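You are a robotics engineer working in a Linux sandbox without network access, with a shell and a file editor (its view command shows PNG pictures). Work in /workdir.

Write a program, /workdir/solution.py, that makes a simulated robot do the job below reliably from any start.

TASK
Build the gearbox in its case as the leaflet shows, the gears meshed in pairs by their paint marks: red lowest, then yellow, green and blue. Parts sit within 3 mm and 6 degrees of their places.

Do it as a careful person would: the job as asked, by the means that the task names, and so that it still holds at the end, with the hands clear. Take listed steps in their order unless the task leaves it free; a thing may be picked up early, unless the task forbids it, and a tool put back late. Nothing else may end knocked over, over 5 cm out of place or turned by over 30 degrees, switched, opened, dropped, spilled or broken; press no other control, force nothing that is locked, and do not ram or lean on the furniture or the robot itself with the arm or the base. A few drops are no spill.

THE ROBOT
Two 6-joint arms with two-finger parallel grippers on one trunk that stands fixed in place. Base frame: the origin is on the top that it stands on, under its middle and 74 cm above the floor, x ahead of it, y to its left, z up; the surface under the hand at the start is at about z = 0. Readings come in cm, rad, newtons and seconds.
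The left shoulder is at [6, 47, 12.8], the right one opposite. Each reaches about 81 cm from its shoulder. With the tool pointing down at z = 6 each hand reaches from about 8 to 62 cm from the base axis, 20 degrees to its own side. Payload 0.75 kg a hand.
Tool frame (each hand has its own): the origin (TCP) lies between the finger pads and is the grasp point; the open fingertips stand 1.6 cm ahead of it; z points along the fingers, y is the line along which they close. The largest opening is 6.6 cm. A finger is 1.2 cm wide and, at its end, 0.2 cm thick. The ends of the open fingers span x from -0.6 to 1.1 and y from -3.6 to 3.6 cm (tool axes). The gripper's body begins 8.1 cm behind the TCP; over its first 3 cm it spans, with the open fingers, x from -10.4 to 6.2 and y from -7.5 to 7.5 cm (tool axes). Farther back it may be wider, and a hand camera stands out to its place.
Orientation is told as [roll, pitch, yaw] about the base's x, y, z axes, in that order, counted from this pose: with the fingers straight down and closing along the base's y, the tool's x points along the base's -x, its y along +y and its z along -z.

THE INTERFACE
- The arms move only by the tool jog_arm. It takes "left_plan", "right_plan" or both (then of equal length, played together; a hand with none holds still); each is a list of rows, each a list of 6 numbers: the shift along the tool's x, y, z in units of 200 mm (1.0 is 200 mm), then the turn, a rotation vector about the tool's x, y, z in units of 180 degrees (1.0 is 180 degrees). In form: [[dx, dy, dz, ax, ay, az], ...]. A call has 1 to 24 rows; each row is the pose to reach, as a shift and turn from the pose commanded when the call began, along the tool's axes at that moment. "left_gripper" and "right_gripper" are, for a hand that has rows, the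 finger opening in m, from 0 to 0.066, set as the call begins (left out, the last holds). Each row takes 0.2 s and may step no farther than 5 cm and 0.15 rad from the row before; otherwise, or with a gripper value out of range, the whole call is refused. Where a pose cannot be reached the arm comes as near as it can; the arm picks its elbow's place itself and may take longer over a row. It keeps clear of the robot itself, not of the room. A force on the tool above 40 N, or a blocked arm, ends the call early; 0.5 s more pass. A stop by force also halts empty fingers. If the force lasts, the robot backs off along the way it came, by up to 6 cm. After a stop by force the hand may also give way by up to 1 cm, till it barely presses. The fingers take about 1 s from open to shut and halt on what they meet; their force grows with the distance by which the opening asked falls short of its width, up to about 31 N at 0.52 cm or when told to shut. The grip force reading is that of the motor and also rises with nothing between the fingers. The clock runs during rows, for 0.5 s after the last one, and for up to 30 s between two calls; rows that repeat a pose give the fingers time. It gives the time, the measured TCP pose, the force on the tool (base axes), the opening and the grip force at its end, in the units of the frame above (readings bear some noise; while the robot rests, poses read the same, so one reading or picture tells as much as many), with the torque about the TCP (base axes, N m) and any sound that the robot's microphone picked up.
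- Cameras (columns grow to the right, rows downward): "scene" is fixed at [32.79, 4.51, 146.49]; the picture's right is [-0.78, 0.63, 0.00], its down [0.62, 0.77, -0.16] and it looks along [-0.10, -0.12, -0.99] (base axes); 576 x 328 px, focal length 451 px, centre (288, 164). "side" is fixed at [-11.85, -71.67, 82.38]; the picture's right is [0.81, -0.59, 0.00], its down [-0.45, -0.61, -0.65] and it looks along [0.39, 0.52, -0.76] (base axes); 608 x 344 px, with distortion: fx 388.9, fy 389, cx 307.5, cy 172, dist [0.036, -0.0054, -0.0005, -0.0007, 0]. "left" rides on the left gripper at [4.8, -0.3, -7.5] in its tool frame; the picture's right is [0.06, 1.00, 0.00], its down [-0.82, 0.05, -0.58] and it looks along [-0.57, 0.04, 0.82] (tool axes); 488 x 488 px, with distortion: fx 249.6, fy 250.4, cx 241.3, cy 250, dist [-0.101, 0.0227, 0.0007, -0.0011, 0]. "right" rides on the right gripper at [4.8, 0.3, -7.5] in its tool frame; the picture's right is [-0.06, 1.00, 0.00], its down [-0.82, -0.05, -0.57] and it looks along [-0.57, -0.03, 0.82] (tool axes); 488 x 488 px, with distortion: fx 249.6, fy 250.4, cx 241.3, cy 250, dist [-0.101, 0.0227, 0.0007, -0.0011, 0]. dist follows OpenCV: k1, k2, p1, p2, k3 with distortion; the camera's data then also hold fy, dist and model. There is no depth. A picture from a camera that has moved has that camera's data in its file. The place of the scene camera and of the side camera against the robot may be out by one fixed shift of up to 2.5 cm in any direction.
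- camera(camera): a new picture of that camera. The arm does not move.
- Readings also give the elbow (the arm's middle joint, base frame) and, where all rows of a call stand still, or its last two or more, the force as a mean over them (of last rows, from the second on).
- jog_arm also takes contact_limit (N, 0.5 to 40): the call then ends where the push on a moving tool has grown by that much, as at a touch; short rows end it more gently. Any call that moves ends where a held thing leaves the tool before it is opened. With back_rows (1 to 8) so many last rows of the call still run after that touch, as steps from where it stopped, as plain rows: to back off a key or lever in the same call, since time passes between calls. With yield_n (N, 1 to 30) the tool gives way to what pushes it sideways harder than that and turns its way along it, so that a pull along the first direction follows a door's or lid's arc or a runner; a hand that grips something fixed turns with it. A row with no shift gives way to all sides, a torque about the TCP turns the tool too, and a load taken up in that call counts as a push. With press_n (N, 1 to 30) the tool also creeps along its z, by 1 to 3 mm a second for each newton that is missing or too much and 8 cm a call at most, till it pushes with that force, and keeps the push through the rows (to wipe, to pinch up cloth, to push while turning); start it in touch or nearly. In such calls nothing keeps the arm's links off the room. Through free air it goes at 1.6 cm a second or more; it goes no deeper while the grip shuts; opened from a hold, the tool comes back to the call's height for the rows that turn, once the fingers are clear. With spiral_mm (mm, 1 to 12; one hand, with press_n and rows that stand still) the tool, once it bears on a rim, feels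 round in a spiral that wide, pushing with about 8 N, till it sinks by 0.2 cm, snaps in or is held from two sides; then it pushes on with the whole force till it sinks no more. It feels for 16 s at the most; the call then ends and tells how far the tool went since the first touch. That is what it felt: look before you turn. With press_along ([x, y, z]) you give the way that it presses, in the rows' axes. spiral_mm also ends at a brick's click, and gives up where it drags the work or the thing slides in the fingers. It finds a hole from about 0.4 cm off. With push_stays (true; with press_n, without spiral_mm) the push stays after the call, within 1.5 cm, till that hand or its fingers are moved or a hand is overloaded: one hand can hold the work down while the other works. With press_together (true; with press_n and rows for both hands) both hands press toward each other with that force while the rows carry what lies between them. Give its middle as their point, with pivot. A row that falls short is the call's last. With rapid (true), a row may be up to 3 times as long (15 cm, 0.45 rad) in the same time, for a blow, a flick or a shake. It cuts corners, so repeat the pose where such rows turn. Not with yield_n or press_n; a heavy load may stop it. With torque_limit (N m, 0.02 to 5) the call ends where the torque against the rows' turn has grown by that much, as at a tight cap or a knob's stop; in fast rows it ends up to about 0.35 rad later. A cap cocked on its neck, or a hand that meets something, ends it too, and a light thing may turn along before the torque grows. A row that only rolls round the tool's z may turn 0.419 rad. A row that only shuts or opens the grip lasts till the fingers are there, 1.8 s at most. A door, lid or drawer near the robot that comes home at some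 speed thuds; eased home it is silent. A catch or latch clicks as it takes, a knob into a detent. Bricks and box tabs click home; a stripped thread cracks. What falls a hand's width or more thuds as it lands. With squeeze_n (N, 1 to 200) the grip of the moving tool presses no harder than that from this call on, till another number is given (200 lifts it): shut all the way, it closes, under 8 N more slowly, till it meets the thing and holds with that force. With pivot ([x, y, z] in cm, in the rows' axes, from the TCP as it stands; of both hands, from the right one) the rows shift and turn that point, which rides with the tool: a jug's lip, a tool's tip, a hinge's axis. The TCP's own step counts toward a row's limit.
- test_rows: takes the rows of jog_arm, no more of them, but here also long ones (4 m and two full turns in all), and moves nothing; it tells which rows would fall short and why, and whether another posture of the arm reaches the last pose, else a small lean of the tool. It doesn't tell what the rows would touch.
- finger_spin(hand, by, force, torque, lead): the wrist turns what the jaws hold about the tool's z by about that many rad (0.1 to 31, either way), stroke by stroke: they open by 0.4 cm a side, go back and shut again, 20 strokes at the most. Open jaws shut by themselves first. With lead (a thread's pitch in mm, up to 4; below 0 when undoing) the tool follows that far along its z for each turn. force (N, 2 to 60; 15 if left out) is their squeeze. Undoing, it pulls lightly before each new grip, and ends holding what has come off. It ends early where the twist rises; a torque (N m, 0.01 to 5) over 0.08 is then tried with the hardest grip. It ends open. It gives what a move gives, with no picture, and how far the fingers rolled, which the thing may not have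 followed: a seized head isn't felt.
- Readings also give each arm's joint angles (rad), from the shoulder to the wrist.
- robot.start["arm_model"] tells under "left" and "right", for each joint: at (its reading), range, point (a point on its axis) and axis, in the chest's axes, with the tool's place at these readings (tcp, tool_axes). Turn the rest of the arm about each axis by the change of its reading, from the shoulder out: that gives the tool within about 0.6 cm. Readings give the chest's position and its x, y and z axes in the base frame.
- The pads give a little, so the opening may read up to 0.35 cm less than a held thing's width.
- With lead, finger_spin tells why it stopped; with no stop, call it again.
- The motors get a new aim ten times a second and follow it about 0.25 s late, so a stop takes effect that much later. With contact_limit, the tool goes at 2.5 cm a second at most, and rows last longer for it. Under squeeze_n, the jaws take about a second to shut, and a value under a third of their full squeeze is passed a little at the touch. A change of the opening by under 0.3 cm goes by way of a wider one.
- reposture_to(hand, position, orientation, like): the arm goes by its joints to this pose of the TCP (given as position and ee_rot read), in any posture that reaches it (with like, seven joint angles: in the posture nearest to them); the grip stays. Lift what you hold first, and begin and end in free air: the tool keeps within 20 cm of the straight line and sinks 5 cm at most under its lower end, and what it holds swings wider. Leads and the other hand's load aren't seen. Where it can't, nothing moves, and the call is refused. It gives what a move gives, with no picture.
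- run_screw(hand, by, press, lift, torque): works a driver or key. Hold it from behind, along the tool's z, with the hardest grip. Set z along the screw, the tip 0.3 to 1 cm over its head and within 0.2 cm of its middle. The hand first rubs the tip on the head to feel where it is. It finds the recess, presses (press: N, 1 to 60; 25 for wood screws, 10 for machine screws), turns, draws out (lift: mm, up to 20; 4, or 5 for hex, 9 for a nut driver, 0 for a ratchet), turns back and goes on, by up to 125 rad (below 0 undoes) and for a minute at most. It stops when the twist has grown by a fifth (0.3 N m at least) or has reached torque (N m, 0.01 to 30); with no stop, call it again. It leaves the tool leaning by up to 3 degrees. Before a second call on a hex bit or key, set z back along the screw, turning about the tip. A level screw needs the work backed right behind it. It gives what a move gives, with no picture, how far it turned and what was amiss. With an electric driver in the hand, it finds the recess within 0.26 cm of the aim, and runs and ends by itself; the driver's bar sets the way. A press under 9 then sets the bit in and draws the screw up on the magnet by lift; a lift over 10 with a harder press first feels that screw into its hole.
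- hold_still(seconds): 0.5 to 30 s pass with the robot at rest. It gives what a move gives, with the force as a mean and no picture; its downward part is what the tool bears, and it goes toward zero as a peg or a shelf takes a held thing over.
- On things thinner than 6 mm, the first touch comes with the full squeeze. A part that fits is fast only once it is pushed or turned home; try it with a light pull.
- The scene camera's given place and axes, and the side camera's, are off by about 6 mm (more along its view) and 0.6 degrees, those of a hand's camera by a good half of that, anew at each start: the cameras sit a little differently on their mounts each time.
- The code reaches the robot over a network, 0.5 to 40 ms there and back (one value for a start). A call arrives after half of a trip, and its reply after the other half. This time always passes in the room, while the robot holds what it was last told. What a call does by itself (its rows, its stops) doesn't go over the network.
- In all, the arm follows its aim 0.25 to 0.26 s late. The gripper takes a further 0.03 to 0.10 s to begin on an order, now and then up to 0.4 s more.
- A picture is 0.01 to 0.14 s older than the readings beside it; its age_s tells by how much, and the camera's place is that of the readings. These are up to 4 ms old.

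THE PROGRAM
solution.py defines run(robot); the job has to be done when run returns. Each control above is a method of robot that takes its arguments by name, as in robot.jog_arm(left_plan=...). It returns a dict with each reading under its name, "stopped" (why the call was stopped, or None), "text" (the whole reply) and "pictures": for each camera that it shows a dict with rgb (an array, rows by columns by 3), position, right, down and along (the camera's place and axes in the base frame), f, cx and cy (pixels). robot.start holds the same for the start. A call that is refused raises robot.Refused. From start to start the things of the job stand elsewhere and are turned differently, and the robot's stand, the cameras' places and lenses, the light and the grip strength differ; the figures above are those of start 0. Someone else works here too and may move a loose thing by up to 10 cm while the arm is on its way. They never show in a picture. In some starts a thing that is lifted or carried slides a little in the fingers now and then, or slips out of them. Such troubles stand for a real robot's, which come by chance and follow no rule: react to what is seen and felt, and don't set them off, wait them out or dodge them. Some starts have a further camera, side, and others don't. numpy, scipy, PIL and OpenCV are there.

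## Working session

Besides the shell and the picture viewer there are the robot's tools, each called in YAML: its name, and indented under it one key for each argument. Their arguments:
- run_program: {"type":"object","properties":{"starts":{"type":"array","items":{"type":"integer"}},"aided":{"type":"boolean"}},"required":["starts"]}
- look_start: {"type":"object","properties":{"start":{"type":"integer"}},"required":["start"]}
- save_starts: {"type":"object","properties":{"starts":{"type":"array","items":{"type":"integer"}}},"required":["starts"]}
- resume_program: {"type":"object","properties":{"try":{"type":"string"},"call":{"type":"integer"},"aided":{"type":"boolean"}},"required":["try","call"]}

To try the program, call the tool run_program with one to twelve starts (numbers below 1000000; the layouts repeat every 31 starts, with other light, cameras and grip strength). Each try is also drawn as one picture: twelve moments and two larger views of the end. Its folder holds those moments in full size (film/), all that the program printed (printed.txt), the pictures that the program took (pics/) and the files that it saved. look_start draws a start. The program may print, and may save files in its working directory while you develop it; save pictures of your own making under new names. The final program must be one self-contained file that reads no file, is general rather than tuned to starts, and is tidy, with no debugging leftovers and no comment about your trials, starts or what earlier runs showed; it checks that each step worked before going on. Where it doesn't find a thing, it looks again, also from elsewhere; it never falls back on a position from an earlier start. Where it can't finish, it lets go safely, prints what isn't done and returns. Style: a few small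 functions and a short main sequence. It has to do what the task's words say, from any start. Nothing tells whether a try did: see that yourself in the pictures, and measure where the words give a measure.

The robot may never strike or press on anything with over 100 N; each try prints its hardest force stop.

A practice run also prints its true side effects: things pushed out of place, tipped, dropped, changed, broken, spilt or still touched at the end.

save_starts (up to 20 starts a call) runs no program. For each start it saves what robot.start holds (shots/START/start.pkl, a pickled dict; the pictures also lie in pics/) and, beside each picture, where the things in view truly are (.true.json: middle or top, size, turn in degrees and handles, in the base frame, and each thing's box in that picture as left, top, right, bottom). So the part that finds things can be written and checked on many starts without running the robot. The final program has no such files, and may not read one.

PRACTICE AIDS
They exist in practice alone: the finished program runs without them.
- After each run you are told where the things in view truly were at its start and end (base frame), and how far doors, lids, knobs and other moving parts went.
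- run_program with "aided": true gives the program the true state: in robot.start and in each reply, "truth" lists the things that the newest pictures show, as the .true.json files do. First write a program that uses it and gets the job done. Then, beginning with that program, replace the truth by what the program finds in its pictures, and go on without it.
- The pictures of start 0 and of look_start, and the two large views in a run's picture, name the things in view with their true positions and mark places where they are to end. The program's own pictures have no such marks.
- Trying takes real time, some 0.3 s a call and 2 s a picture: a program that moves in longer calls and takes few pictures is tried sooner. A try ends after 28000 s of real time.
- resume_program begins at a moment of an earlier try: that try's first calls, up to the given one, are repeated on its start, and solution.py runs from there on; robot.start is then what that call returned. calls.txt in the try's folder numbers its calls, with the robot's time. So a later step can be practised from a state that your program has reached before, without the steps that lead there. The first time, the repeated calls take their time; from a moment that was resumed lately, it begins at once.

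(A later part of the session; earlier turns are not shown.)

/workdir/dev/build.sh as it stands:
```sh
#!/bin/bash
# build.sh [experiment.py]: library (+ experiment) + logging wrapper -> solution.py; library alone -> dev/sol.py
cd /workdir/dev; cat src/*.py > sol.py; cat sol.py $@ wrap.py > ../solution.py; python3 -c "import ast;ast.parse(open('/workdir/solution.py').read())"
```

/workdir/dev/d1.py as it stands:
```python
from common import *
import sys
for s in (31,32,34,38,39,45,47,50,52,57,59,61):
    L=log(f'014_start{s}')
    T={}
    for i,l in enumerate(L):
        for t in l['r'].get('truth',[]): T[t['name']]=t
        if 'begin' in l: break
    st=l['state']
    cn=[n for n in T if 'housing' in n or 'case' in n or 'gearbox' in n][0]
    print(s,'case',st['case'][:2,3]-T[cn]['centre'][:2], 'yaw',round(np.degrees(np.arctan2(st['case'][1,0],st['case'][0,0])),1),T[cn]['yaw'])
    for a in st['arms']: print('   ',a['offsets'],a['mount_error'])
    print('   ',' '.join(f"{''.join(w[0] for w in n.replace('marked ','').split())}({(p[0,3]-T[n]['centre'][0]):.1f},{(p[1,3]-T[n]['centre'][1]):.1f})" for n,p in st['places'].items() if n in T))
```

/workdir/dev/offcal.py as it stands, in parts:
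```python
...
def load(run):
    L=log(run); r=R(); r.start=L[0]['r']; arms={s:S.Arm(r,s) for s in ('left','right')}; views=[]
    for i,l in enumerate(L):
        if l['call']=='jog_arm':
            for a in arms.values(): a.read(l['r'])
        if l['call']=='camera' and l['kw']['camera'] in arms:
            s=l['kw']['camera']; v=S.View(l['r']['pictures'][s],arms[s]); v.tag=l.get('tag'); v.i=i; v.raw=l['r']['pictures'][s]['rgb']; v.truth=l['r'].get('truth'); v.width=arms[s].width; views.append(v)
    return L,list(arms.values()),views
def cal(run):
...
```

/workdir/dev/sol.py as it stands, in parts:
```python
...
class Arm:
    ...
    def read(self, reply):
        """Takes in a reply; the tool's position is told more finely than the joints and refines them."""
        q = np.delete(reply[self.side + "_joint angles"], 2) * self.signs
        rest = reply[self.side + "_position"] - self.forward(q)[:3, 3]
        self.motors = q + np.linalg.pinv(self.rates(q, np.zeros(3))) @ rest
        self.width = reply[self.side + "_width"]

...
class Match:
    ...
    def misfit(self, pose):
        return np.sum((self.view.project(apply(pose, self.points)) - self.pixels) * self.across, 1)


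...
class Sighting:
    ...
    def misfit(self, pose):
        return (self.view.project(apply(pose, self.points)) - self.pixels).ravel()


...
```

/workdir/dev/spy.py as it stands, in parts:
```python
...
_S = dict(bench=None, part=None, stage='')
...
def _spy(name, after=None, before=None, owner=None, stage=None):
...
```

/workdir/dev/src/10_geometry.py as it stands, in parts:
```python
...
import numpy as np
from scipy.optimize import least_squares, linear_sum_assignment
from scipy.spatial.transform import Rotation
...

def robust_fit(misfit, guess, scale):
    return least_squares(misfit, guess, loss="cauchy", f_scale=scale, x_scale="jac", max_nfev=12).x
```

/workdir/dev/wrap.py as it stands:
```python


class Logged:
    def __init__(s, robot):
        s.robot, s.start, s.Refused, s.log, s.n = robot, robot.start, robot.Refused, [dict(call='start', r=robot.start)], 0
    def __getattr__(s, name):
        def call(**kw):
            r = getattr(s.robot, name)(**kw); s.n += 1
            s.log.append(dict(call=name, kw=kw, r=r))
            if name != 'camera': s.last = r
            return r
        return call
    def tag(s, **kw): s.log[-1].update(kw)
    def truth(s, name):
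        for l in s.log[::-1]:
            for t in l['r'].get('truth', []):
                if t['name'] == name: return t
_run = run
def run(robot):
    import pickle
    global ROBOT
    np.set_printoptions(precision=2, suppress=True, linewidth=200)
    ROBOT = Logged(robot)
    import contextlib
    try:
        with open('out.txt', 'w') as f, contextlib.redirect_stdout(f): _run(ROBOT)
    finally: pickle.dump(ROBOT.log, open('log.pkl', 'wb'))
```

```bash
cd /workdir/dev; sed -i "/cn=/d; s/print(s,'case'.*/print(s,'case',st['case'][:2,3],round(np.degrees(np.arctan2(st['case'][1,0],st['case'][0,0])),1))/" d1.py; python3 d1.py; cat offcal.py; python3 - <<'E'
import pickle,glob,numpy as np
np.set_printoptions(precision=3,suppress=True,linewidth=200)
for f in sorted(glob.glob('/tmp/w/cal_013*'))[:5]:
    c,case=pickle.load(open(f,'rb')); print(f,case[:2,3])
    for o,m in c: print('   ',o,m)
E
```

```text
31 case [31.371 -9.569] -1.6
    [-0.    -0.011  0.001 -0.032  0.035 -0.01 ] [-0.028  0.026 -0.103 -0.002 -0.006 -0.021]
    [ 0.004 -0.005  0.001 -0.     0.001  0.008] [ 0.     0.     0.001  0.001 -0.006 -0.002]
    sbb(-0.3,1.2) lbb(0.4,1.2) os(-0.6,0.6) is(-1.0,0.6) rig(-0.2,1.0) yog(0.8,1.0) yig(-0.6,1.2) gig(0.0,1.0) bog(-0.7,1.0) big(0.8,0.8) ssw(-0.9,1.1) lsw(-0.0,1.1) sd(0.0,0.6) bp(-2.4,-1.4)
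32 case [35.834  3.31 ] 0.2
    [-0.009 -0.003 -0.003  0.002  0.    -0.011] [-0.001 -0.015 -0.022  0.     0.01   0.008]
    [-0.004 -0.02   0.033 -0.005  0.038 -0.01 ] [ 0.02   0.026  0.014 -0.006  0.006 -0.037]
    sbb(0.0,-2.2) lbb(-2.1,-0.2) os(-1.7,-0.7) is(-0.4,-1.6) rig(-1.7,-2.2) rog(-1.8,-1.6) yog(-2.1,-0.6) yig(33.7,-76.8) gig(0.1,-2.2) gog(-1.9,-2.2) bog(-1.6,-1.1) big(0.0,-2.4) ssw(1.4,-1.6) lsw(-2.2,-0.4) sd(-1.7,-1.8) bp(-3.1,2.9)
34 case [41.231 10.314] 1.1
    [-0.001  0.002 -0.002 -0.002 -0.001  0.005] [ 0.001  0.175  0.    -0.012  0.    -0.014]
    [ 0.003  0.001 -0.003  0.009 -0.006 -0.004] [-0.003  0.002 -0.007  0.002 -0.001 -0.   ]
    sbb(-1.3,0.6) lbb(-1.3,1.1) os(-1.3,0.8) is(-0.6,-0.4) rig(-1.1,-1.0) rog(-2.0,0.5) yog(-1.9,0.3) yig(-1.1,1.3) gig(0.3,-2.2) gog(-1.2,0.8) bog(-1.6,0.7) big(0.0,-2.3) ssw(-1.6,-0.2) lsw(-1.0,1.9) sd(-0.7,-0.8)
38 case [36.801  5.287] 4.9
    [ 0.    -0.004 -0.001  0.002  0.009 -0.005] [ 0.001  0.002 -0.     0.001 -0.001 -0.   ]
    [-0.004  0.01  -0.008  0.001 -0.003  0.022] [ 0.    -0.    -0.009  0.021 -0.     0.002]
    sbb(-1.1,-0.9) lbb(0.8,0.9) os(-0.9,-1.0) is(-0.2,-0.1) rig(0.1,0.4) yog(-1.5,0.1) yig(0.2,-0.5) gog(0.1,0.2) big(1.1,-0.4) ssw(-0.5,0.5) lsw(-1.3,0.9) sd(-0.7,0.8) bp(-2.5,1.5)
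39 case [41.411  0.769] -0.3
    [-0.     0.006  0.003  0.001  0.002  0.033] [-0.001 -0.     0.001 -0.019 -0.008 -0.006]
    [-0.    -0.005 -0.006 -0.03   0.    -0.049] [ 0.022  0.114 -0.006  0.038 -0.007  0.002]
    sbb(24.8,-88.1) lbb(-27.6,91.8) os(-0.7,0.9) is(-0.7,0.4) rig(-0.5,0.5) rog(-1.1,1.9) yog(-0.8,1.1) yig(-0.8,0.7) gig(-0.9,0.0) gog(-2.3,0.8) bog(-1.1,0.8) big(-0.6,0.5) ssw(-0.7,-0.0) lsw(-1.4,1.5) sd(0.0,0.6) bp(-2.7,3.5)
45 case [ 37.923 -10.325] -2.9
    [ 0.    -0.003 -0.001  0.    -0.001  0.064] [ 0.076 -0.129  0.199 -0.003 -0.    -0.032]
    [ 0.001 -0.004 -0.007 -0.005 -0.003  0.001] [ 0.002 -0.071 -0.     0.016 -0.001  0.001]
    sbb(-0.8,-0.7) lbb(-0.5,-1.3) os(1.0,-0.7) is(-1.5,-0.5) rig(1.8,-0.7) rog(1.4,-1.1) yog(0.7,-0.8) yig(1.7,-0.2) gig(-1.1,-1.0) gog(1.7,-0.6) bog(1.0,-1.3) big(-1.5,0.4) ssw(-1.3,-0.7) lsw(-0.4,-1.9) sd(-1.1,-0.5) bp(1.1,-3.7)
47 case [39.745  0.21 ] -3.4
    [-0.004  0.     0.    -0.046  0.     0.   ] [ 0.034 -0.039 -0.001  0.    -0.     0.007]
    [-0.001  0.001  0.001 -0.001  0.001  0.003] [-0.     0.     0.035  0.001  0.017  0.003]
    sbb(-1.5,-1.0) lbb(-2.4,3.0) os(-3.6,1.5) is(-1.5,-0.7) rig(-1.8,-0.7) yog(-3.6,2.1) yig(-1.8,0.2) gig(-2.0,-0.5) big(-1.8,-0.2) ssw(-1.4,-2.0) lsw(-4.2,3.3) sd(-1.4,-1.7) bp(-4.9,1.4)
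50 case [32.197 -1.614] -1.3
    [ 0.     0.    -0.     0.    -0.006  0.01 ] [-0.418  0.098 -0.046 -0.001  0.001  0.   ]
    [ 0.001  0.003  0.001  0.    -0.    -0.002] [-0.001 -0.044  0.336 -0.002  0.001  0.   ]
    sbb(-0.8,-1.9) lbb(-1.0,-0.9) os(-0.3,-1.5) is(0.2,-1.6) rig(0.4,-1.8) yog(-1.0,-1.6) yig(-0.2,-1.7) gig(-0.0,-1.9) gog(-0.7,-1.4) bog(-0.7,-2.0) big(0.8,-1.1) ssw(0.9,-1.6) lsw(-1.1,0.4) sd(1.3,-1.2) bp(-0.5,0.2)
52 case [27.938 -0.835] -4.9
    [ 0.006 -0.002 -0.012  0.019 -0.02  -0.01 ] [-0.181  0.646  0.006 -0.001 -0.023  0.122]
    [-0.004 -0.001 -0.     0.001  0.002 -0.002] [-0.03  -0.    -0.275  0.005  0.001 -0.007]
    sbb(1.5,-1.0) lbb(0.2,-1.5) os(1.0,-2.1) is(0.7,-0.0) rig(0.6,-1.0) rog(1.4,-0.9) yog(1.3,-1.7) yig(0.4,-0.9) gig(0.1,-0.7) gog(1.0,-1.7) bog(1.0,-1.4) big(-0.2,-0.2) ssw(0.9,-1.1) lsw(0.8,-2.4) sd(1.4,-0.2) bp(2.2,-4.1)
57 case [41.686  1.468] 1.2
    [ 0.001 -0.003  0.001 -0.     0.003  0.003] [-0.055 -0.318  0.433 -0.003 -0.003 -0.004]
    [-0.    -0.004 -0.008  0.045 -0.013 -0.003] [-0.     0.003  0.1    0.016 -0.003 -0.007]
    sbb(-1.2,-0.1) lbb(0.1,1.8) os(-0.4,1.7) is(-1.5,1.3) rig(-0.0,1.9) rog(-0.9,1.4) yog(-0.7,1.5) yig(-0.4,1.5) gig(-0.8,1.5) gog(-1.1,1.5) bog(-0.8,1.8) big(0.4,2.3) ssw(-1.5,0.6) lsw(-0.3,1.7) sd(-0.7,0.5) bp(-0.6,4.8)
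59 case [ 31.925 -14.905] -2.7
    [-0.002  0.005  0.001  0.011  0.007 -0.   ] [ 0.004  0.002  0.001 -0.008  0.004  0.006]
    [ 0.    -0.014 -0.007  0.008  0.    -0.004] [ 0.    -0.    -0.002  0.02  -0.017 -0.006]
    sbb(-0.8,0.3) lbb(-0.7,0.1) os(-0.1,-0.3) is(0.2,-0.0) rig(0.2,-0.0) rog(-0.0,-0.1) yog(-0.7,-0.1) yig(0.2,-0.2) gig(-0.2,0.1) gog(-0.6,-0.3) bog(-0.4,-0.1) big(-0.5,0.1) ssw(-0.5,0.1) lsw(-0.0,0.4) sd(0.1,-0.4) bp(0.9,-2.1)
61 case [26.53   1.121] 1.3
    [-0.    -0.005 -0.001  0.001  0.013 -0.011] [ 0.003 -0.003  0.008  0.009  0.02  -0.03 ]
    [-0.001  0.001 -0.    -0.007 -0.006  0.002] [-0.001  0.     0.002  0.008  0.019  0.012]
    sbb(-1.5,-0.2) lbb(-0.8,0.8) os(-0.0,1.1) is(-0.8,0.7) rig(-0.6,1.9) rog(-0.5,1.4) yog(0.3,1.0) yig(-0.9,1.1) gig(-1.2,1.2) gog(-1.3,1.1) bog(-0.4,1.2) big(-1.3,-0.5) ssw(2.8,-83.9) lsw(-2.9,83.9) sd(-0.8,1.3) bp(2.0,3.7)
"""Offline recomputation of the calibration from a run's logged case views."""
from common import *; import sol as S, sys
class R: pass
def load(run):
    L=log(run); r=R(); r.start=L[0]['r']; arms={s:S.Arm(r,s) for s in ('left','right')}; views=[]
    for i,l in enumerate(L):
        if l['call']=='jog_arm':
            for a in arms.values(): a.read(l['r'])
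        if l['call']=='camera' and l['kw']['camera'] in arms:
            s=l['kw']['camera']; v=S.View(l['r']['pictures'][s],arms[s]); v.tag=l.get('tag'); v.i=i; v.raw=l['r']['pictures'][s]['rgb']; v.truth=l['r'].get('truth'); v.width=arms[s].width; views.append(v)
    return L,list(arms.values()),views
def cal(run):
    L,arms,views=load(run)
    scene=S.View([l for l in L if l['call']=='camera' and l['kw']['camera']=='scene'][0]['r']['pictures']['scene'])
    rough=S.search_outline(scene,S.polygon(S.RIM,S.RIM_TOP,0.3),[35,0],40,0.3,np.arange(-np.pi,np.pi,0.08))[1]
    case=None; si=[]
    for v in views:
        if v.tag!='case': continue
        v.locate(); m=S.apply(rough if case is None else case,[1,0,S.RIM_TOP])
        pose,pts,holes=S.match_bolt_holes(S.dark_holes(v,m,18),case)
        if len(pts)>=(7 if case is None else 5):
            si.append(S.Sighting(v,pts,v.project(holes))); case,=S.adjust(arms,[(pose if case is None else case,si)],5)
    for reach in (3,1.5):
        ms=[S.Match(s.view,case,np.vstack([S.RIM_OUTLINE,S.BOSS_OUTLINE]),reach,S.GREY,8) for s in si]
        case,=S.adjust(arms,[(case,ms)],0.4)
    for v in views: v.locate()
    return L,arms,views,case,ms
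if __name__=='__main__':
    out={}
    for n in (21,3,24,28):
        L,arms,views,case,ms=cal(f'007_start{n}')
        out[tuple(np.round(L[0]['r']['left_position'],1).tolist())]=dict(case=case.tolist(),arms=[(a.offsets.tolist(),a.mount_error.tolist()) for a in arms])
    open('x_cal.py','w').write('\nCAL = '+repr(out)+'\n')
/tmp/w/cal_013_start0.pkl [ 32.181 -10.093]
    [ 0.032 -0.006 -0.005 -0.073  0.02  -0.025] [-0.144  0.076  0.053 -0.002 -0.008 -0.003]
    [ 0.007  0.009 -0.007 -0.032  0.003 -0.022] [-0.146 -0.007  0.513 -0.001  0.004  0.003]
/tmp/w/cal_013_start12.pkl [36.144  5.173]
    [-0.01   0.006 -0.004  0.036  0.044 -0.057] [-0.036  0.141  0.993 -0.004 -0.001 -0.001]
    [ 0.014 -0.002  0.002 -0.027  0.023 -0.017] [-0.006 -0.476  0.371  0.005  0.005  0.003]
/tmp/w/cal_013_start14.pkl [37.481 -9.753]
    [-0.003  0.003 -0.001  0.018 -0.014 -0.045] [ 0.016 -0.112  0.071  0.001 -0.003 -0.003]
    [-0.012  0.007 -0.014  0.034 -0.005 -0.069] [0.264 0.357 0.033 0.001 0.007 0.002]
/tmp/w/cal_013_start16.pkl [42.324 -0.458]
    [-0.005  0.006 -0.011 -0.007 -0.018 -0.018] [ 0.087  0.082 -0.26   0.003  0.005  0.002]
    [ 0.034  0.008 -0.01  -0.111 -0.013  0.031] [ 0.293 -0.308 -0.076  0.    -0.006 -0.004]
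/tmp/w/cal_013_start2.pkl [31.952  4.982]
    [ 0.011 -0.002  0.009 -0.029 -0.003 -0.002] [ 0.042  0.666 -0.756 -0.007 -0.    -0.   ]
    [-0.022 -0.004  0.004  0.045  0.018  0.009] [ 0.12   0.004  0.54  -0.001  0.005  0.003]
```

```bash
cd /workdir/dev; python3 - <<'E'
import re
s=open('src/10_geometry.py').read()
old=s[s.index('def robust_fit'):]
new='''def robust_fit(misfit, guess, scale, rounds=6):
    """Least squares in which errors well beyond the scale count for little."""
    values = np.array(guess, float)
    for _ in range(rounds):
        errors = misfit(values)
        slopes = np.array([misfit(values + step) - errors for step in 1e-3 * np.eye(len(values))]) / 1e-3
        weighted = slopes / (1 + errors ** 2 / max(scale, 2 * np.median(np.abs(errors))) ** 2)
        values -= np.linalg.lstsq(weighted @ slopes.T, weighted @ errors, rcond=None)[0]
    return values


'''
open('src/10_geometry.py','w').write(s.replace(old,new).replace('least_squares, ',''))
E
./build.sh spy.py
cat > d2.py <<'E'
from offcal import *
import time
for s in sys.argv[1:]:
    t=time.time(); L,arms,views,case,ms=cal(s)
    e=np.concatenate([m.misfit(case) for m in ms])
    print(s,case[:2,3],len(ms),len(e),'med',np.median(abs(e)).round(3),'t',round(time.time()-t))
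    for a in arms: print('   ',a.offsets,a.mount_error)
E
python3 d2.py 013_start0 013_start12 014_start{31,32,34,38,39,45,47,50,52,57,59,61}
```

```text
013_start0 [ 32.184 -10.092] 16 6308 med 0.198 t 6
    [ 0.032 -0.006 -0.005 -0.073  0.02  -0.025] [-0.143  0.076  0.053 -0.002 -0.008 -0.003]
    [ 0.007  0.01  -0.007 -0.032  0.003 -0.022] [-0.146 -0.002  0.504 -0.001  0.004  0.003]
013_start12 [36.141  5.172] 16 6303 med 0.204 t 5
    [-0.01   0.006 -0.004  0.036  0.044 -0.056] [-0.036  0.142  0.992 -0.004 -0.001 -0.001]
    [ 0.014 -0.002  0.003 -0.027  0.023 -0.017] [-0.004 -0.474  0.372  0.005  0.005  0.003]
014_start31 [ 31.934 -10.236] 16 6651 med 0.186 t 7
    [ 0.026 -0.006 -0.004 -0.072  0.02  -0.037] [-0.301  0.078  0.077 -0.002 -0.001 -0.   ]
    [ 0.011 -0.    -0.005 -0.032  0.011 -0.028] [-0.048 -0.083 -0.021 -0.003 -0.001 -0.   ]
014_start32 [36.276  5.212] 16 6560 med 0.22 t 7
    [-0.022  0.003  0.     0.061  0.032 -0.017] [ 0.346  0.112 -0.22  -0.005 -0.003 -0.003]
    [ 0.014 -0.    -0.003 -0.019  0.02  -0.031] [-0.226 -0.128  0.136 -0.001  0.     0.001]
014_start34 [42.475  9.837] 16 6599 med 0.195 t 6
    [-0.02   0.005 -0.005  0.04  -0.034  0.002] [-0.072  0.285  0.172 -0.004 -0.004 -0.003]
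    [ 0.013 -0.002 -0.004 -0.043 -0.018  0.006] [-0.361 -0.211  0.001 -0.003  0.003  0.003]
014_start38 [36.813  4.699] 16 6681 med 0.177 t 8
    [-0.009  0.004 -0.003  0.006 -0.005  0.07 ] [-0.166  0.201 -0.425 -0.002  0.001  0.002]
    [-0.002  0.001  0.005 -0.02   0.015  0.116] [ 0.111  0.087 -0.631 -0.005  0.01   0.003]
014_start39 [41.76  -0.548] 16 6461 med 0.223 t 7
    [-0.015 -0.003  0.006  0.009 -0.026  0.016] [-0.243 -0.104  0.842 -0.001 -0.     0.001]
    [ 0.021 -0.     0.006 -0.093  0.01  -0.013] [-0.036 -0.008 -1.08   0.002 -0.003 -0.002]
014_start45 [37.499 -9.932] 16 6566 med 0.18 t 7
    [-0.002  0.    -0.001  0.014 -0.015 -0.045] [ 0.172  0.301 -0.05   0.002  0.001  0.   ]
    [-0.014  0.002 -0.01   0.033 -0.005 -0.054] [ 0.088  0.02  -0.487  0.011 -0.    -0.001]
014_start47 [42.206 -0.329] 16 6467 med 0.297 t 6
    [-0.004  0.005 -0.004 -0.009 -0.019 -0.016] [-0.008  0.476 -0.705 -0.     0.004  0.003]
    [ 0.036  0.009 -0.011 -0.109 -0.012  0.022] [-0.003  0.29   0.259  0.003  0.001  0.001]
014_start50 [32.544  0.558] 16 6370 med 0.186 t 5
    [ 0.014  0.002  0.001  0.013  0.01  -0.008] [ 0.249 -0.236 -0.668  0.009 -0.001 -0.001]
    [ 0.011  0.008 -0.01   0.009 -0.047 -0.025] [-0.038 -0.246  0.556  0.002  0.004  0.002]
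014_start52 [27.197  0.264] 16 6306 med 0.224 t 6
    [-0.019  0.012 -0.014  0.063  0.007  0.02 ] [-0.001  0.092  0.64  -0.01   0.009  0.004]
    [-0.012 -0.005  0.     0.046 -0.014 -0.095] [-0.281 -0.077 -0.379  0.002  0.01   0.004]
014_start57 [42.373 -0.346] 16 6409 med 0.204 t 5
    [-0.014  0.007 -0.005  0.005 -0.043  0.019] [-0.379  0.007 -0.242 -0.003  0.003  0.003]
    [-0.011 -0.    -0.     0.009  0.    -0.005] [-0.223  0.165  0.093 -0.     0.002  0.002]
014_start59 [ 32.219 -14.765] 16 6648 med 0.203 t 7
    [ 0.003  0.004  0.003  0.012  0.007 -0.038] [ 0.173  0.13   0.076 -0.002  0.001 -0.   ]
    [ 0.006  0.007 -0.006 -0.002 -0.013 -0.043] [-0.361 -0.006 -0.977 -0.003 -0.001 -0.001]
014_start61 [26.718 -0.271] 16 6481 med 0.19 t 4
    [-0.025  0.005 -0.005  0.025 -0.023 -0.038] [ 0.248 -0.024 -0.353  0.002 -0.004 -0.003]
    [ 0.     0.004  0.008 -0.029  0.02   0.032] [ 0.464  0.081 -0.339 -0.     0.003  0.002]
```

```bash
cd /workdir/dev; cat >> spy.py <<'E'
class _Abort(Exception): pass
def _eh(b):
    _S['troubles'] = _S.get('troubles', 0) + 1
    if _S['troubles'] >= 3: raise _Abort()
_spy('empty_hands', None, _eh)
E
sed -i 's/    finally: pickle.dump/    except _Abort: pass\n    finally: pickle.dump/' wrap.py; ./build.sh spy.py
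```

```text
(no output)
```

run_program:
  starts: [31,32,34,38,39,45]
  aided: true

```text
start 31: the program ran to its end; ended at 362 s after 251 calls; force stops 0; side effects: none; picture: runs/015_start31/film.png
truly, at the start (base frame, cm): small ball bearing middle [20.1, 4.8, 0.6], turned 76.0 degrees; input shaft middle [40.7, 5.2, 7.0], turned -89.0 degrees; red marked input gear middle [19.2, -3.1, 0.9], turned -32.0 degrees; yellow marked input gear middle [18.2, 16.2, 0.9], turned -136.0 degrees; green marked input gear middle [25.7, 21.5, 0.9], turned 75.0 degrees; blue marked input gear middle [7.8, 21.5, 0.9], turned -61.0 degrees; small shaft washer middle [26.4, 32.8, 1.5], turned -92.0 degrees; large ball bearing middle [20.3, -54.0, 0.6], turned 87.0 degrees; output shaft middle [33.0, -28.9, 6.4], turned -89.0 degrees; red marked output gear middle [16.0, -34.8, 0.9], turned 20.0 degrees; yellow marked output gear middle [28.4, -39.9, 0.9], turned 45.0 degrees; green marked output gear middle [14.1, -23.5, 0.9], turned 168.0 degrees; blue marked output gear middle [24.2, -21.2, 0.9], turned 103.0 degrees; large shaft washer middle [42.3, -52.6, 1.5], turned -99.0 degrees; selector drum middle [32.7, 9.6, 5.1], turned 167.0 degrees; bearing plate middle [46.3, -38.0, 0.5], turned 122.0 degrees
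truly, at the end (base frame, cm): small ball bearing middle [32.0, -7.8, 4.7], turned 57.0 degrees; input shaft middle [40.7, 5.2, 7.0], turned -89.0 degrees; red marked input gear middle [19.2, -3.1, 0.9], turned -32.0 degrees; yellow marked input gear middle [18.2, 16.2, 0.9], turned -136.0 degrees; green marked input gear middle [25.7, 21.5, 0.9], turned 75.0 degrees; blue marked input gear middle [7.8, 21.5, 0.9], turned -61.0 degrees; small shaft washer middle [26.4, 32.8, 1.5], turned -92.0 degrees; large ball bearing middle [17.9, -49.1, 0.6], turned 85.0 degrees; output shaft middle [33.0, -28.9, 6.4], turned -89.0 degrees; red marked output gear middle [16.0, -34.8, 0.9], turned 20.0 degrees; yellow marked output gear middle [28.4, -39.9, 0.9], turned 45.0 degrees; green marked output gear middle [14.1, -23.5, 0.9], turned 168.0 degrees; blue marked output gear middle [24.2, -21.2, 0.9], turned 103.0 degrees; large shaft washer middle [42.3, -52.6, 1.5], turned -99.0 degrees; selector drum middle [32.7, 9.6, 5.1], turned 167.0 degrees; bearing plate middle [46.3, -38.0, 0.5], turned 122.0 degrees

start 32: the program ran to its end; ended at 698 s after 503 calls; force stops 0; side effects: gb output shaft is still touched; picture: runs/015_start32/film.png
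truly, at the start (base frame, cm): small ball bearing middle [30.7, 28.1, 0.6], turned -133.0 degrees; input shaft middle [46.7, 26.8, 7.0], turned -99.0 degrees; red marked input gear middle [21.8, 10.3, 0.9], turned -119.0 degrees; yellow marked input gear middle [12.5, 27.6, 0.9], turned -95.0 degrees; green marked input gear middle [38.9, 34.0, 0.9], turned -79.0 degrees; blue marked input gear middle [28.0, 35.2, 0.9], turned 171.0 degrees; small shaft washer middle [28.0, 46.3, 1.5], turned -97.0 degrees; large ball bearing middle [54.3, -35.4, 0.6], turned -167.0 degrees; output shaft middle [49.1, -18.9, 6.4], turned -88.0 degrees; red marked output gear middle [27.0, -28.1, 0.9], turned -165.0 degrees; yellow marked output gear middle [39.7, -26.2, 0.9], turned 67.0 degrees; green marked output gear middle [20.7, -4.2, 0.9], turned 16.0 degrees; blue marked output gear middle [43.1, -10.6, 0.9], turned -54.0 degrees; large shaft washer middle [28.7, -36.9, 1.5], turned -60.0 degrees; selector drum middle [21.4, 3.5, 5.1], turned 124.0 degrees; bearing plate middle [46.5, -46.7, 0.5], turned 1.0 degrees
truly, at the end (base frame, cm): small ball bearing middle [37.0, 7.2, 4.7], turned -135.0 degrees; input shaft middle [46.7, 26.8, 7.0], turned -99.0 degrees; red marked input gear middle [21.8, 10.3, 0.9], turned -119.0 degrees; yellow marked input gear middle [12.5, 27.6, 0.9], turned -95.0 degrees; green marked input gear middle [38.9, 34.0, 0.9], turned -79.0 degrees; blue marked input gear middle [28.0, 35.2, 0.9], turned 171.0 degrees; small shaft washer middle [28.0, 46.3, 1.5], turned -97.0 degrees; large ball bearing middle [37.0, 2.8, 4.7], turned 3.0 degrees; output shaft middle [49.1, -18.9, 6.4], turned -88.0 degrees; red marked output gear middle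 [27.0, -28.1, 0.9], turned -165.0 degrees; yellow marked output gear middle [39.7, -26.2, 0.9], turned 67.0 degrees; green marked output gear middle [20.7, -4.2, 0.9], turned 16.0 degrees; blue marked output gear middle [43.1, -10.6, 0.9], turned -54.0 degrees; large shaft washer middle [28.7, -36.9, 1.5], turned -60.0 degrees; selector drum middle [21.4, 3.5, 5.1], turned 124.0 degrees; bearing plate middle [46.5, -46.7, 0.5], turned 1.0 degrees

start 34: the program ran to its end; ended at 321 s after 242 calls; force stops 0; side effects: none; picture: runs/015_start34/film.png
truly, at the start (base frame, cm): small ball bearing middle [25.3, 11.9, 0.6], turned 147.0 degrees; input shaft middle [52.2, 21.1, 7.0], turned -79.0 degrees; red marked input gear middle [39.6, 27.4, 0.9], turned -135.0 degrees; yellow marked input gear middle [15.9, 14.4, 0.9], turned -110.0 degrees; green marked input gear middle [29.2, 34.6, 0.9], turned 1.0 degrees; blue marked input gear middle [22.0, 36.1, 0.9], turned -75.0 degrees; small shaft washer middle [38.1, 36.4, 1.5], turned -104.0 degrees; large ball bearing middle [45.1, -18.2, 0.6], turned 18.0 degrees; output shaft middle [54.7, -10.2, 6.4], turned -87.0 degrees; red marked output gear middle [17.2, -25.0, 0.9], turned 51.0 degrees; yellow marked output gear middle [33.6, -22.9, 0.9], turned -59.0 degrees; green marked output gear middle [22.5, -2.6, 0.9], turned -140.0 degrees; blue marked output gear middle [37.3, -10.8, 0.9], turned -22.0 degrees; large shaft washer middle [42.1, -25.8, 1.5], turned -90.0 degrees; selector drum middle [65.5, 49.6, 5.1], turned -77.0 degrees; bearing plate middle [68.8, -22.9, 0.5], turned 111.0 degrees
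truly, at the end (base frame, cm): small ball bearing middle [24.7, 12.6, 1.8], turned 122.0 degrees; input shaft middle [52.2, 21.1, 7.0], turned -79.0 degrees; red marked input gear middle [39.6, 27.4, 0.9], turned -135.0 degrees; yellow marked input gear middle [15.9, 14.4, 0.9], turned -110.0 degrees; green marked input gear middle [29.2, 34.6, 0.9], turned 1.0 degrees; blue marked input gear middle [22.0, 36.1, 0.9], turned -75.0 degrees; small shaft washer middle [38.1, 36.4, 1.5], turned -104.0 degrees; large ball bearing middle [45.1, -18.2, 0.6], turned 18.0 degrees; output shaft middle [54.7, -10.2, 6.4], turned -87.0 degrees; red marked output gear middle [17.2, -25.0, 0.9], turned 51.0 degrees; yellow marked output gear middle [33.6, -22.9, 0.9], turned -59.0 degrees; green marked output gear middle [22.5, -2.6, 0.9], turned -140.0 degrees; blue marked output gear middle [37.3, -10.8, 0.9], turned -22.0 degrees; large shaft washer middle [42.1, -25.8, 1.5], turned -90.0 degrees; selector drum middle [65.5, 49.6, 5.1], turned -77.0 degrees; bearing plate middle [68.8, -22.9, 0.5], turned 111.0 degrees

start 38: the program ran to its end; ended at 480 s after 349 calls; force stops 0; side effects: none; picture: runs/015_start38/film.png
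truly, at the start (base frame, cm): small ball bearing middle [17.7, 11.6, 0.6], turned -25.0 degrees; input shaft middle [45.9, 17.6, 7.0], turned -81.0 degrees; red marked input gear middle [24.5, 10.7, 0.9], turned -50.0 degrees; yellow marked input gear middle [32.1, 27.6, 0.9], turned -69.0 degrees; green marked input gear middle [43.1, 28.7, 0.9], turned -2.0 degrees; blue marked input gear middle [22.2, 35.6, 0.9], turned -171.0 degrees; small shaft washer middle [32.3, 41.0, 1.5], turned -71.0 degrees; large ball bearing middle [56.3, -28.3, 0.6], turned 170.0 degrees; output shaft middle [51.0, -18.2, 6.4], turned -87.0 degrees; red marked output gear middle [17.0, -14.8, 0.9], turned 132.0 degrees; yellow marked output gear middle [25.5, -26.7, 0.9], turned 138.0 degrees; green marked output gear middle [25.3, -2.8, 0.9], turned 128.0 degrees; blue marked output gear middle [40.0, -17.3, 0.9], turned 132.0 degrees; large shaft washer middle [33.3, -30.2, 1.5], turned -88.0 degrees; selector drum middle [11.2, 34.7, 5.1], turned -155.0 degrees; bearing plate middle [35.2, -47.3, 0.5], turned 87.0 degrees
truly, at the end (base frame, cm): small ball bearing middle [37.0, 7.2, 4.7], turned -5.0 degrees; input shaft middle [45.9, 17.6, 7.0], turned -81.0 degrees; red marked input gear middle [24.5, 10.7, 0.9], turned -50.0 degrees; yellow marked input gear middle [32.1, 27.6, 0.9], turned -69.0 degrees; green marked input gear middle [43.1, 28.7, 0.9], turned -2.0 degrees; blue marked input gear middle [22.2, 35.6, 0.9], turned -171.0 degrees; small shaft washer middle [32.3, 41.0, 1.5], turned -71.0 degrees; large ball bearing middle [37.0, 2.8, 4.7], turned -139.0 degrees; output shaft middle [33.7, -21.5, 6.0], turned -150.0 degrees; red marked output gear middle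 [17.0, -14.8, 0.9], turned 132.0 degrees; yellow marked output gear middle [25.5, -26.7, 0.9], turned 138.0 degrees; green marked output gear middle [25.3, -2.8, 0.9], turned 128.0 degrees; blue marked output gear middle [39.2, -17.2, 0.9], turned 134.0 degrees; large shaft washer middle [33.3, -30.2, 1.5], turned -88.0 degrees; selector drum middle [11.2, 34.7, 5.1], turned -155.0 degrees; bearing plate middle [35.2, -47.3, 0.5], turned 87.0 degrees

start 39: the program ran to its end; ended at 563 s after 402 calls; force stops 1, the hardest at 40 N; side effects: gb case is still touched; picture: runs/015_start39/film.png
truly, at the start (base frame, cm): small ball bearing middle [21.4, 43.8, 0.6], turned 94.0 degrees; input shaft middle [50.9, 11.5, 7.0], turned -87.0 degrees; red marked input gear middle [39.2, 20.3, 0.9], turned -34.0 degrees; yellow marked input gear middle [34.2, 10.2, 0.9], turned 62.0 degrees; green marked input gear middle [35.1, 31.1, 0.9], turned 86.0 degrees; blue marked input gear middle [24.6, 30.0, 0.9], turned 147.0 degrees; small shaft washer middle [45.7, 40.3, 1.5], turned -90.0 degrees; large ball bearing middle [48.5, -47.3, 0.6], turned -146.0 degrees; output shaft middle [51.7, -12.8, 6.4], turned -109.0 degrees; red marked output gear middle [22.1, -34.6, 0.9], turned 88.0 degrees; yellow marked output gear middle [46.5, -25.2, 0.9], turned -55.0 degrees; green marked output gear middle [14.4, -11.2, 0.9], turned -32.0 degrees; blue marked output gear middle [37.9, -15.9, 0.9], turned 87.0 degrees; large shaft washer middle [30.3, -31.9, 1.5], turned -78.0 degrees; selector drum middle [16.5, 7.8, 5.1], turned -124.0 degrees; bearing plate middle [58.7, -26.3, 0.5], turned 22.0 degrees
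truly, at the end (base frame, cm): small ball bearing middle [42.0, 2.2, 4.7], turned -166.0 degrees; input shaft middle [50.9, 11.5, 7.0], turned -87.0 degrees; red marked input gear middle [39.2, 20.3, 0.9], turned -34.0 degrees; yellow marked input gear middle [34.2, 10.2, 0.9], turned 62.0 degrees; green marked input gear middle [35.1, 31.1, 0.9], turned 86.0 degrees; blue marked input gear middle [24.6, 30.0, 0.9], turned 147.0 degrees; small shaft washer middle [45.7, 40.3, 1.5], turned -90.0 degrees; large ball bearing middle [39.3, -6.5, 3.5], turned 168.0 degrees; output shaft middle [51.7, -12.8, 6.4], turned -109.0 degrees; red marked output gear middle [22.1, -34.6, 0.9], turned 88.0 degrees; yellow marked output gear middle [46.5, -25.2, 0.9], turned -55.0 degrees; green marked output gear middle [14.4, -11.2, 0.9], turned -32.0 degrees; blue marked output gear middle [37.9, -15.9, 0.9], turned 87.0 degrees; large shaft washer middle [30.3, -31.9, 1.5], turned -78.0 degrees; selector drum middle [16.5, 7.8, 5.1], turned -124.0 degrees; bearing plate middle [58.7, -26.3, 0.5], turned 22.0 degrees

start 45: the program ran to its end; ended at 426 s after 299 calls; force stops 0; side effects: none; picture: runs/015_start45/film.png
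truly, at the start (base frame, cm): small ball bearing middle [57.9, 25.5, 0.6], turned -37.0 degrees; input shaft middle [49.3, 1.5, 7.0], turned -99.0 degrees; red marked input gear middle [35.2, 4.4, 0.9], turned -67.0 degrees; yellow marked input gear middle [26.5, -1.0, 0.9], turned -126.0 degrees; green marked input gear middle [37.8, 17.7, 0.9], turned 46.0 degrees; blue marked input gear middle [23.7, 16.3, 0.9], turned -68.0 degrees; small shaft washer middle [40.3, 26.3, 1.5], turned -88.0 degrees; large ball bearing middle [26.8, -56.1, 0.6], turned -45.0 degrees; output shaft middle [50.7, -32.2, 6.4], turned -97.0 degrees; red marked output gear middle [14.6, -29.0, 0.9], turned 104.0 degrees; yellow marked output gear middle [30.9, -33.8, 0.9], turned 73.0 degrees; green marked output gear middle [20.1, -15.7, 0.9], turned -49.0 degrees; blue marked output gear middle [38.8, -25.5, 0.9], turned -79.0 degrees; large shaft washer middle [37.7, -49.3, 1.5], turned -91.0 degrees; selector drum middle [36.3, 36.9, 5.1], turned -14.0 degrees; bearing plate middle [52.9, -45.2, 0.5], turned -179.0 degrees
truly, at the end (base frame, cm): small ball bearing middle [37.0, -7.8, 4.7], turned -87.0 degrees; input shaft middle [49.3, 1.5, 7.0], turned -99.0 degrees; red marked input gear middle [35.2, 4.4, 0.9], turned -67.0 degrees; yellow marked input gear middle [26.5, -1.0, 0.9], turned -126.0 degrees; green marked input gear middle [37.8, 17.7, 0.9], turned 46.0 degrees; blue marked input gear middle [23.7, 16.3, 0.9], turned -68.0 degrees; small shaft washer middle [40.3, 26.3, 1.5], turned -88.0 degrees; large ball bearing middle [37.0, -12.2, 4.7], turned 35.0 degrees; output shaft middle [14.4, -16.6, 6.0], turned -92.0 degrees; red marked output gear middle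 [14.6, -29.0, 0.9], turned 104.0 degrees; yellow marked output gear middle [30.9, -33.8, 0.9], turned 73.0 degrees; green marked output gear middle [20.1, -15.7, 0.9], turned -49.0 degrees; blue marked output gear middle [38.8, -25.5, 0.9], turned -79.0 degrees; large shaft washer middle [37.7, -49.3, 1.5], turned -91.0 degrees; selector drum middle [36.3, 36.9, 5.1], turned -14.0 degrees; bearing plate middle [52.9, -45.2, 0.5], turned -179.0 degrees
```

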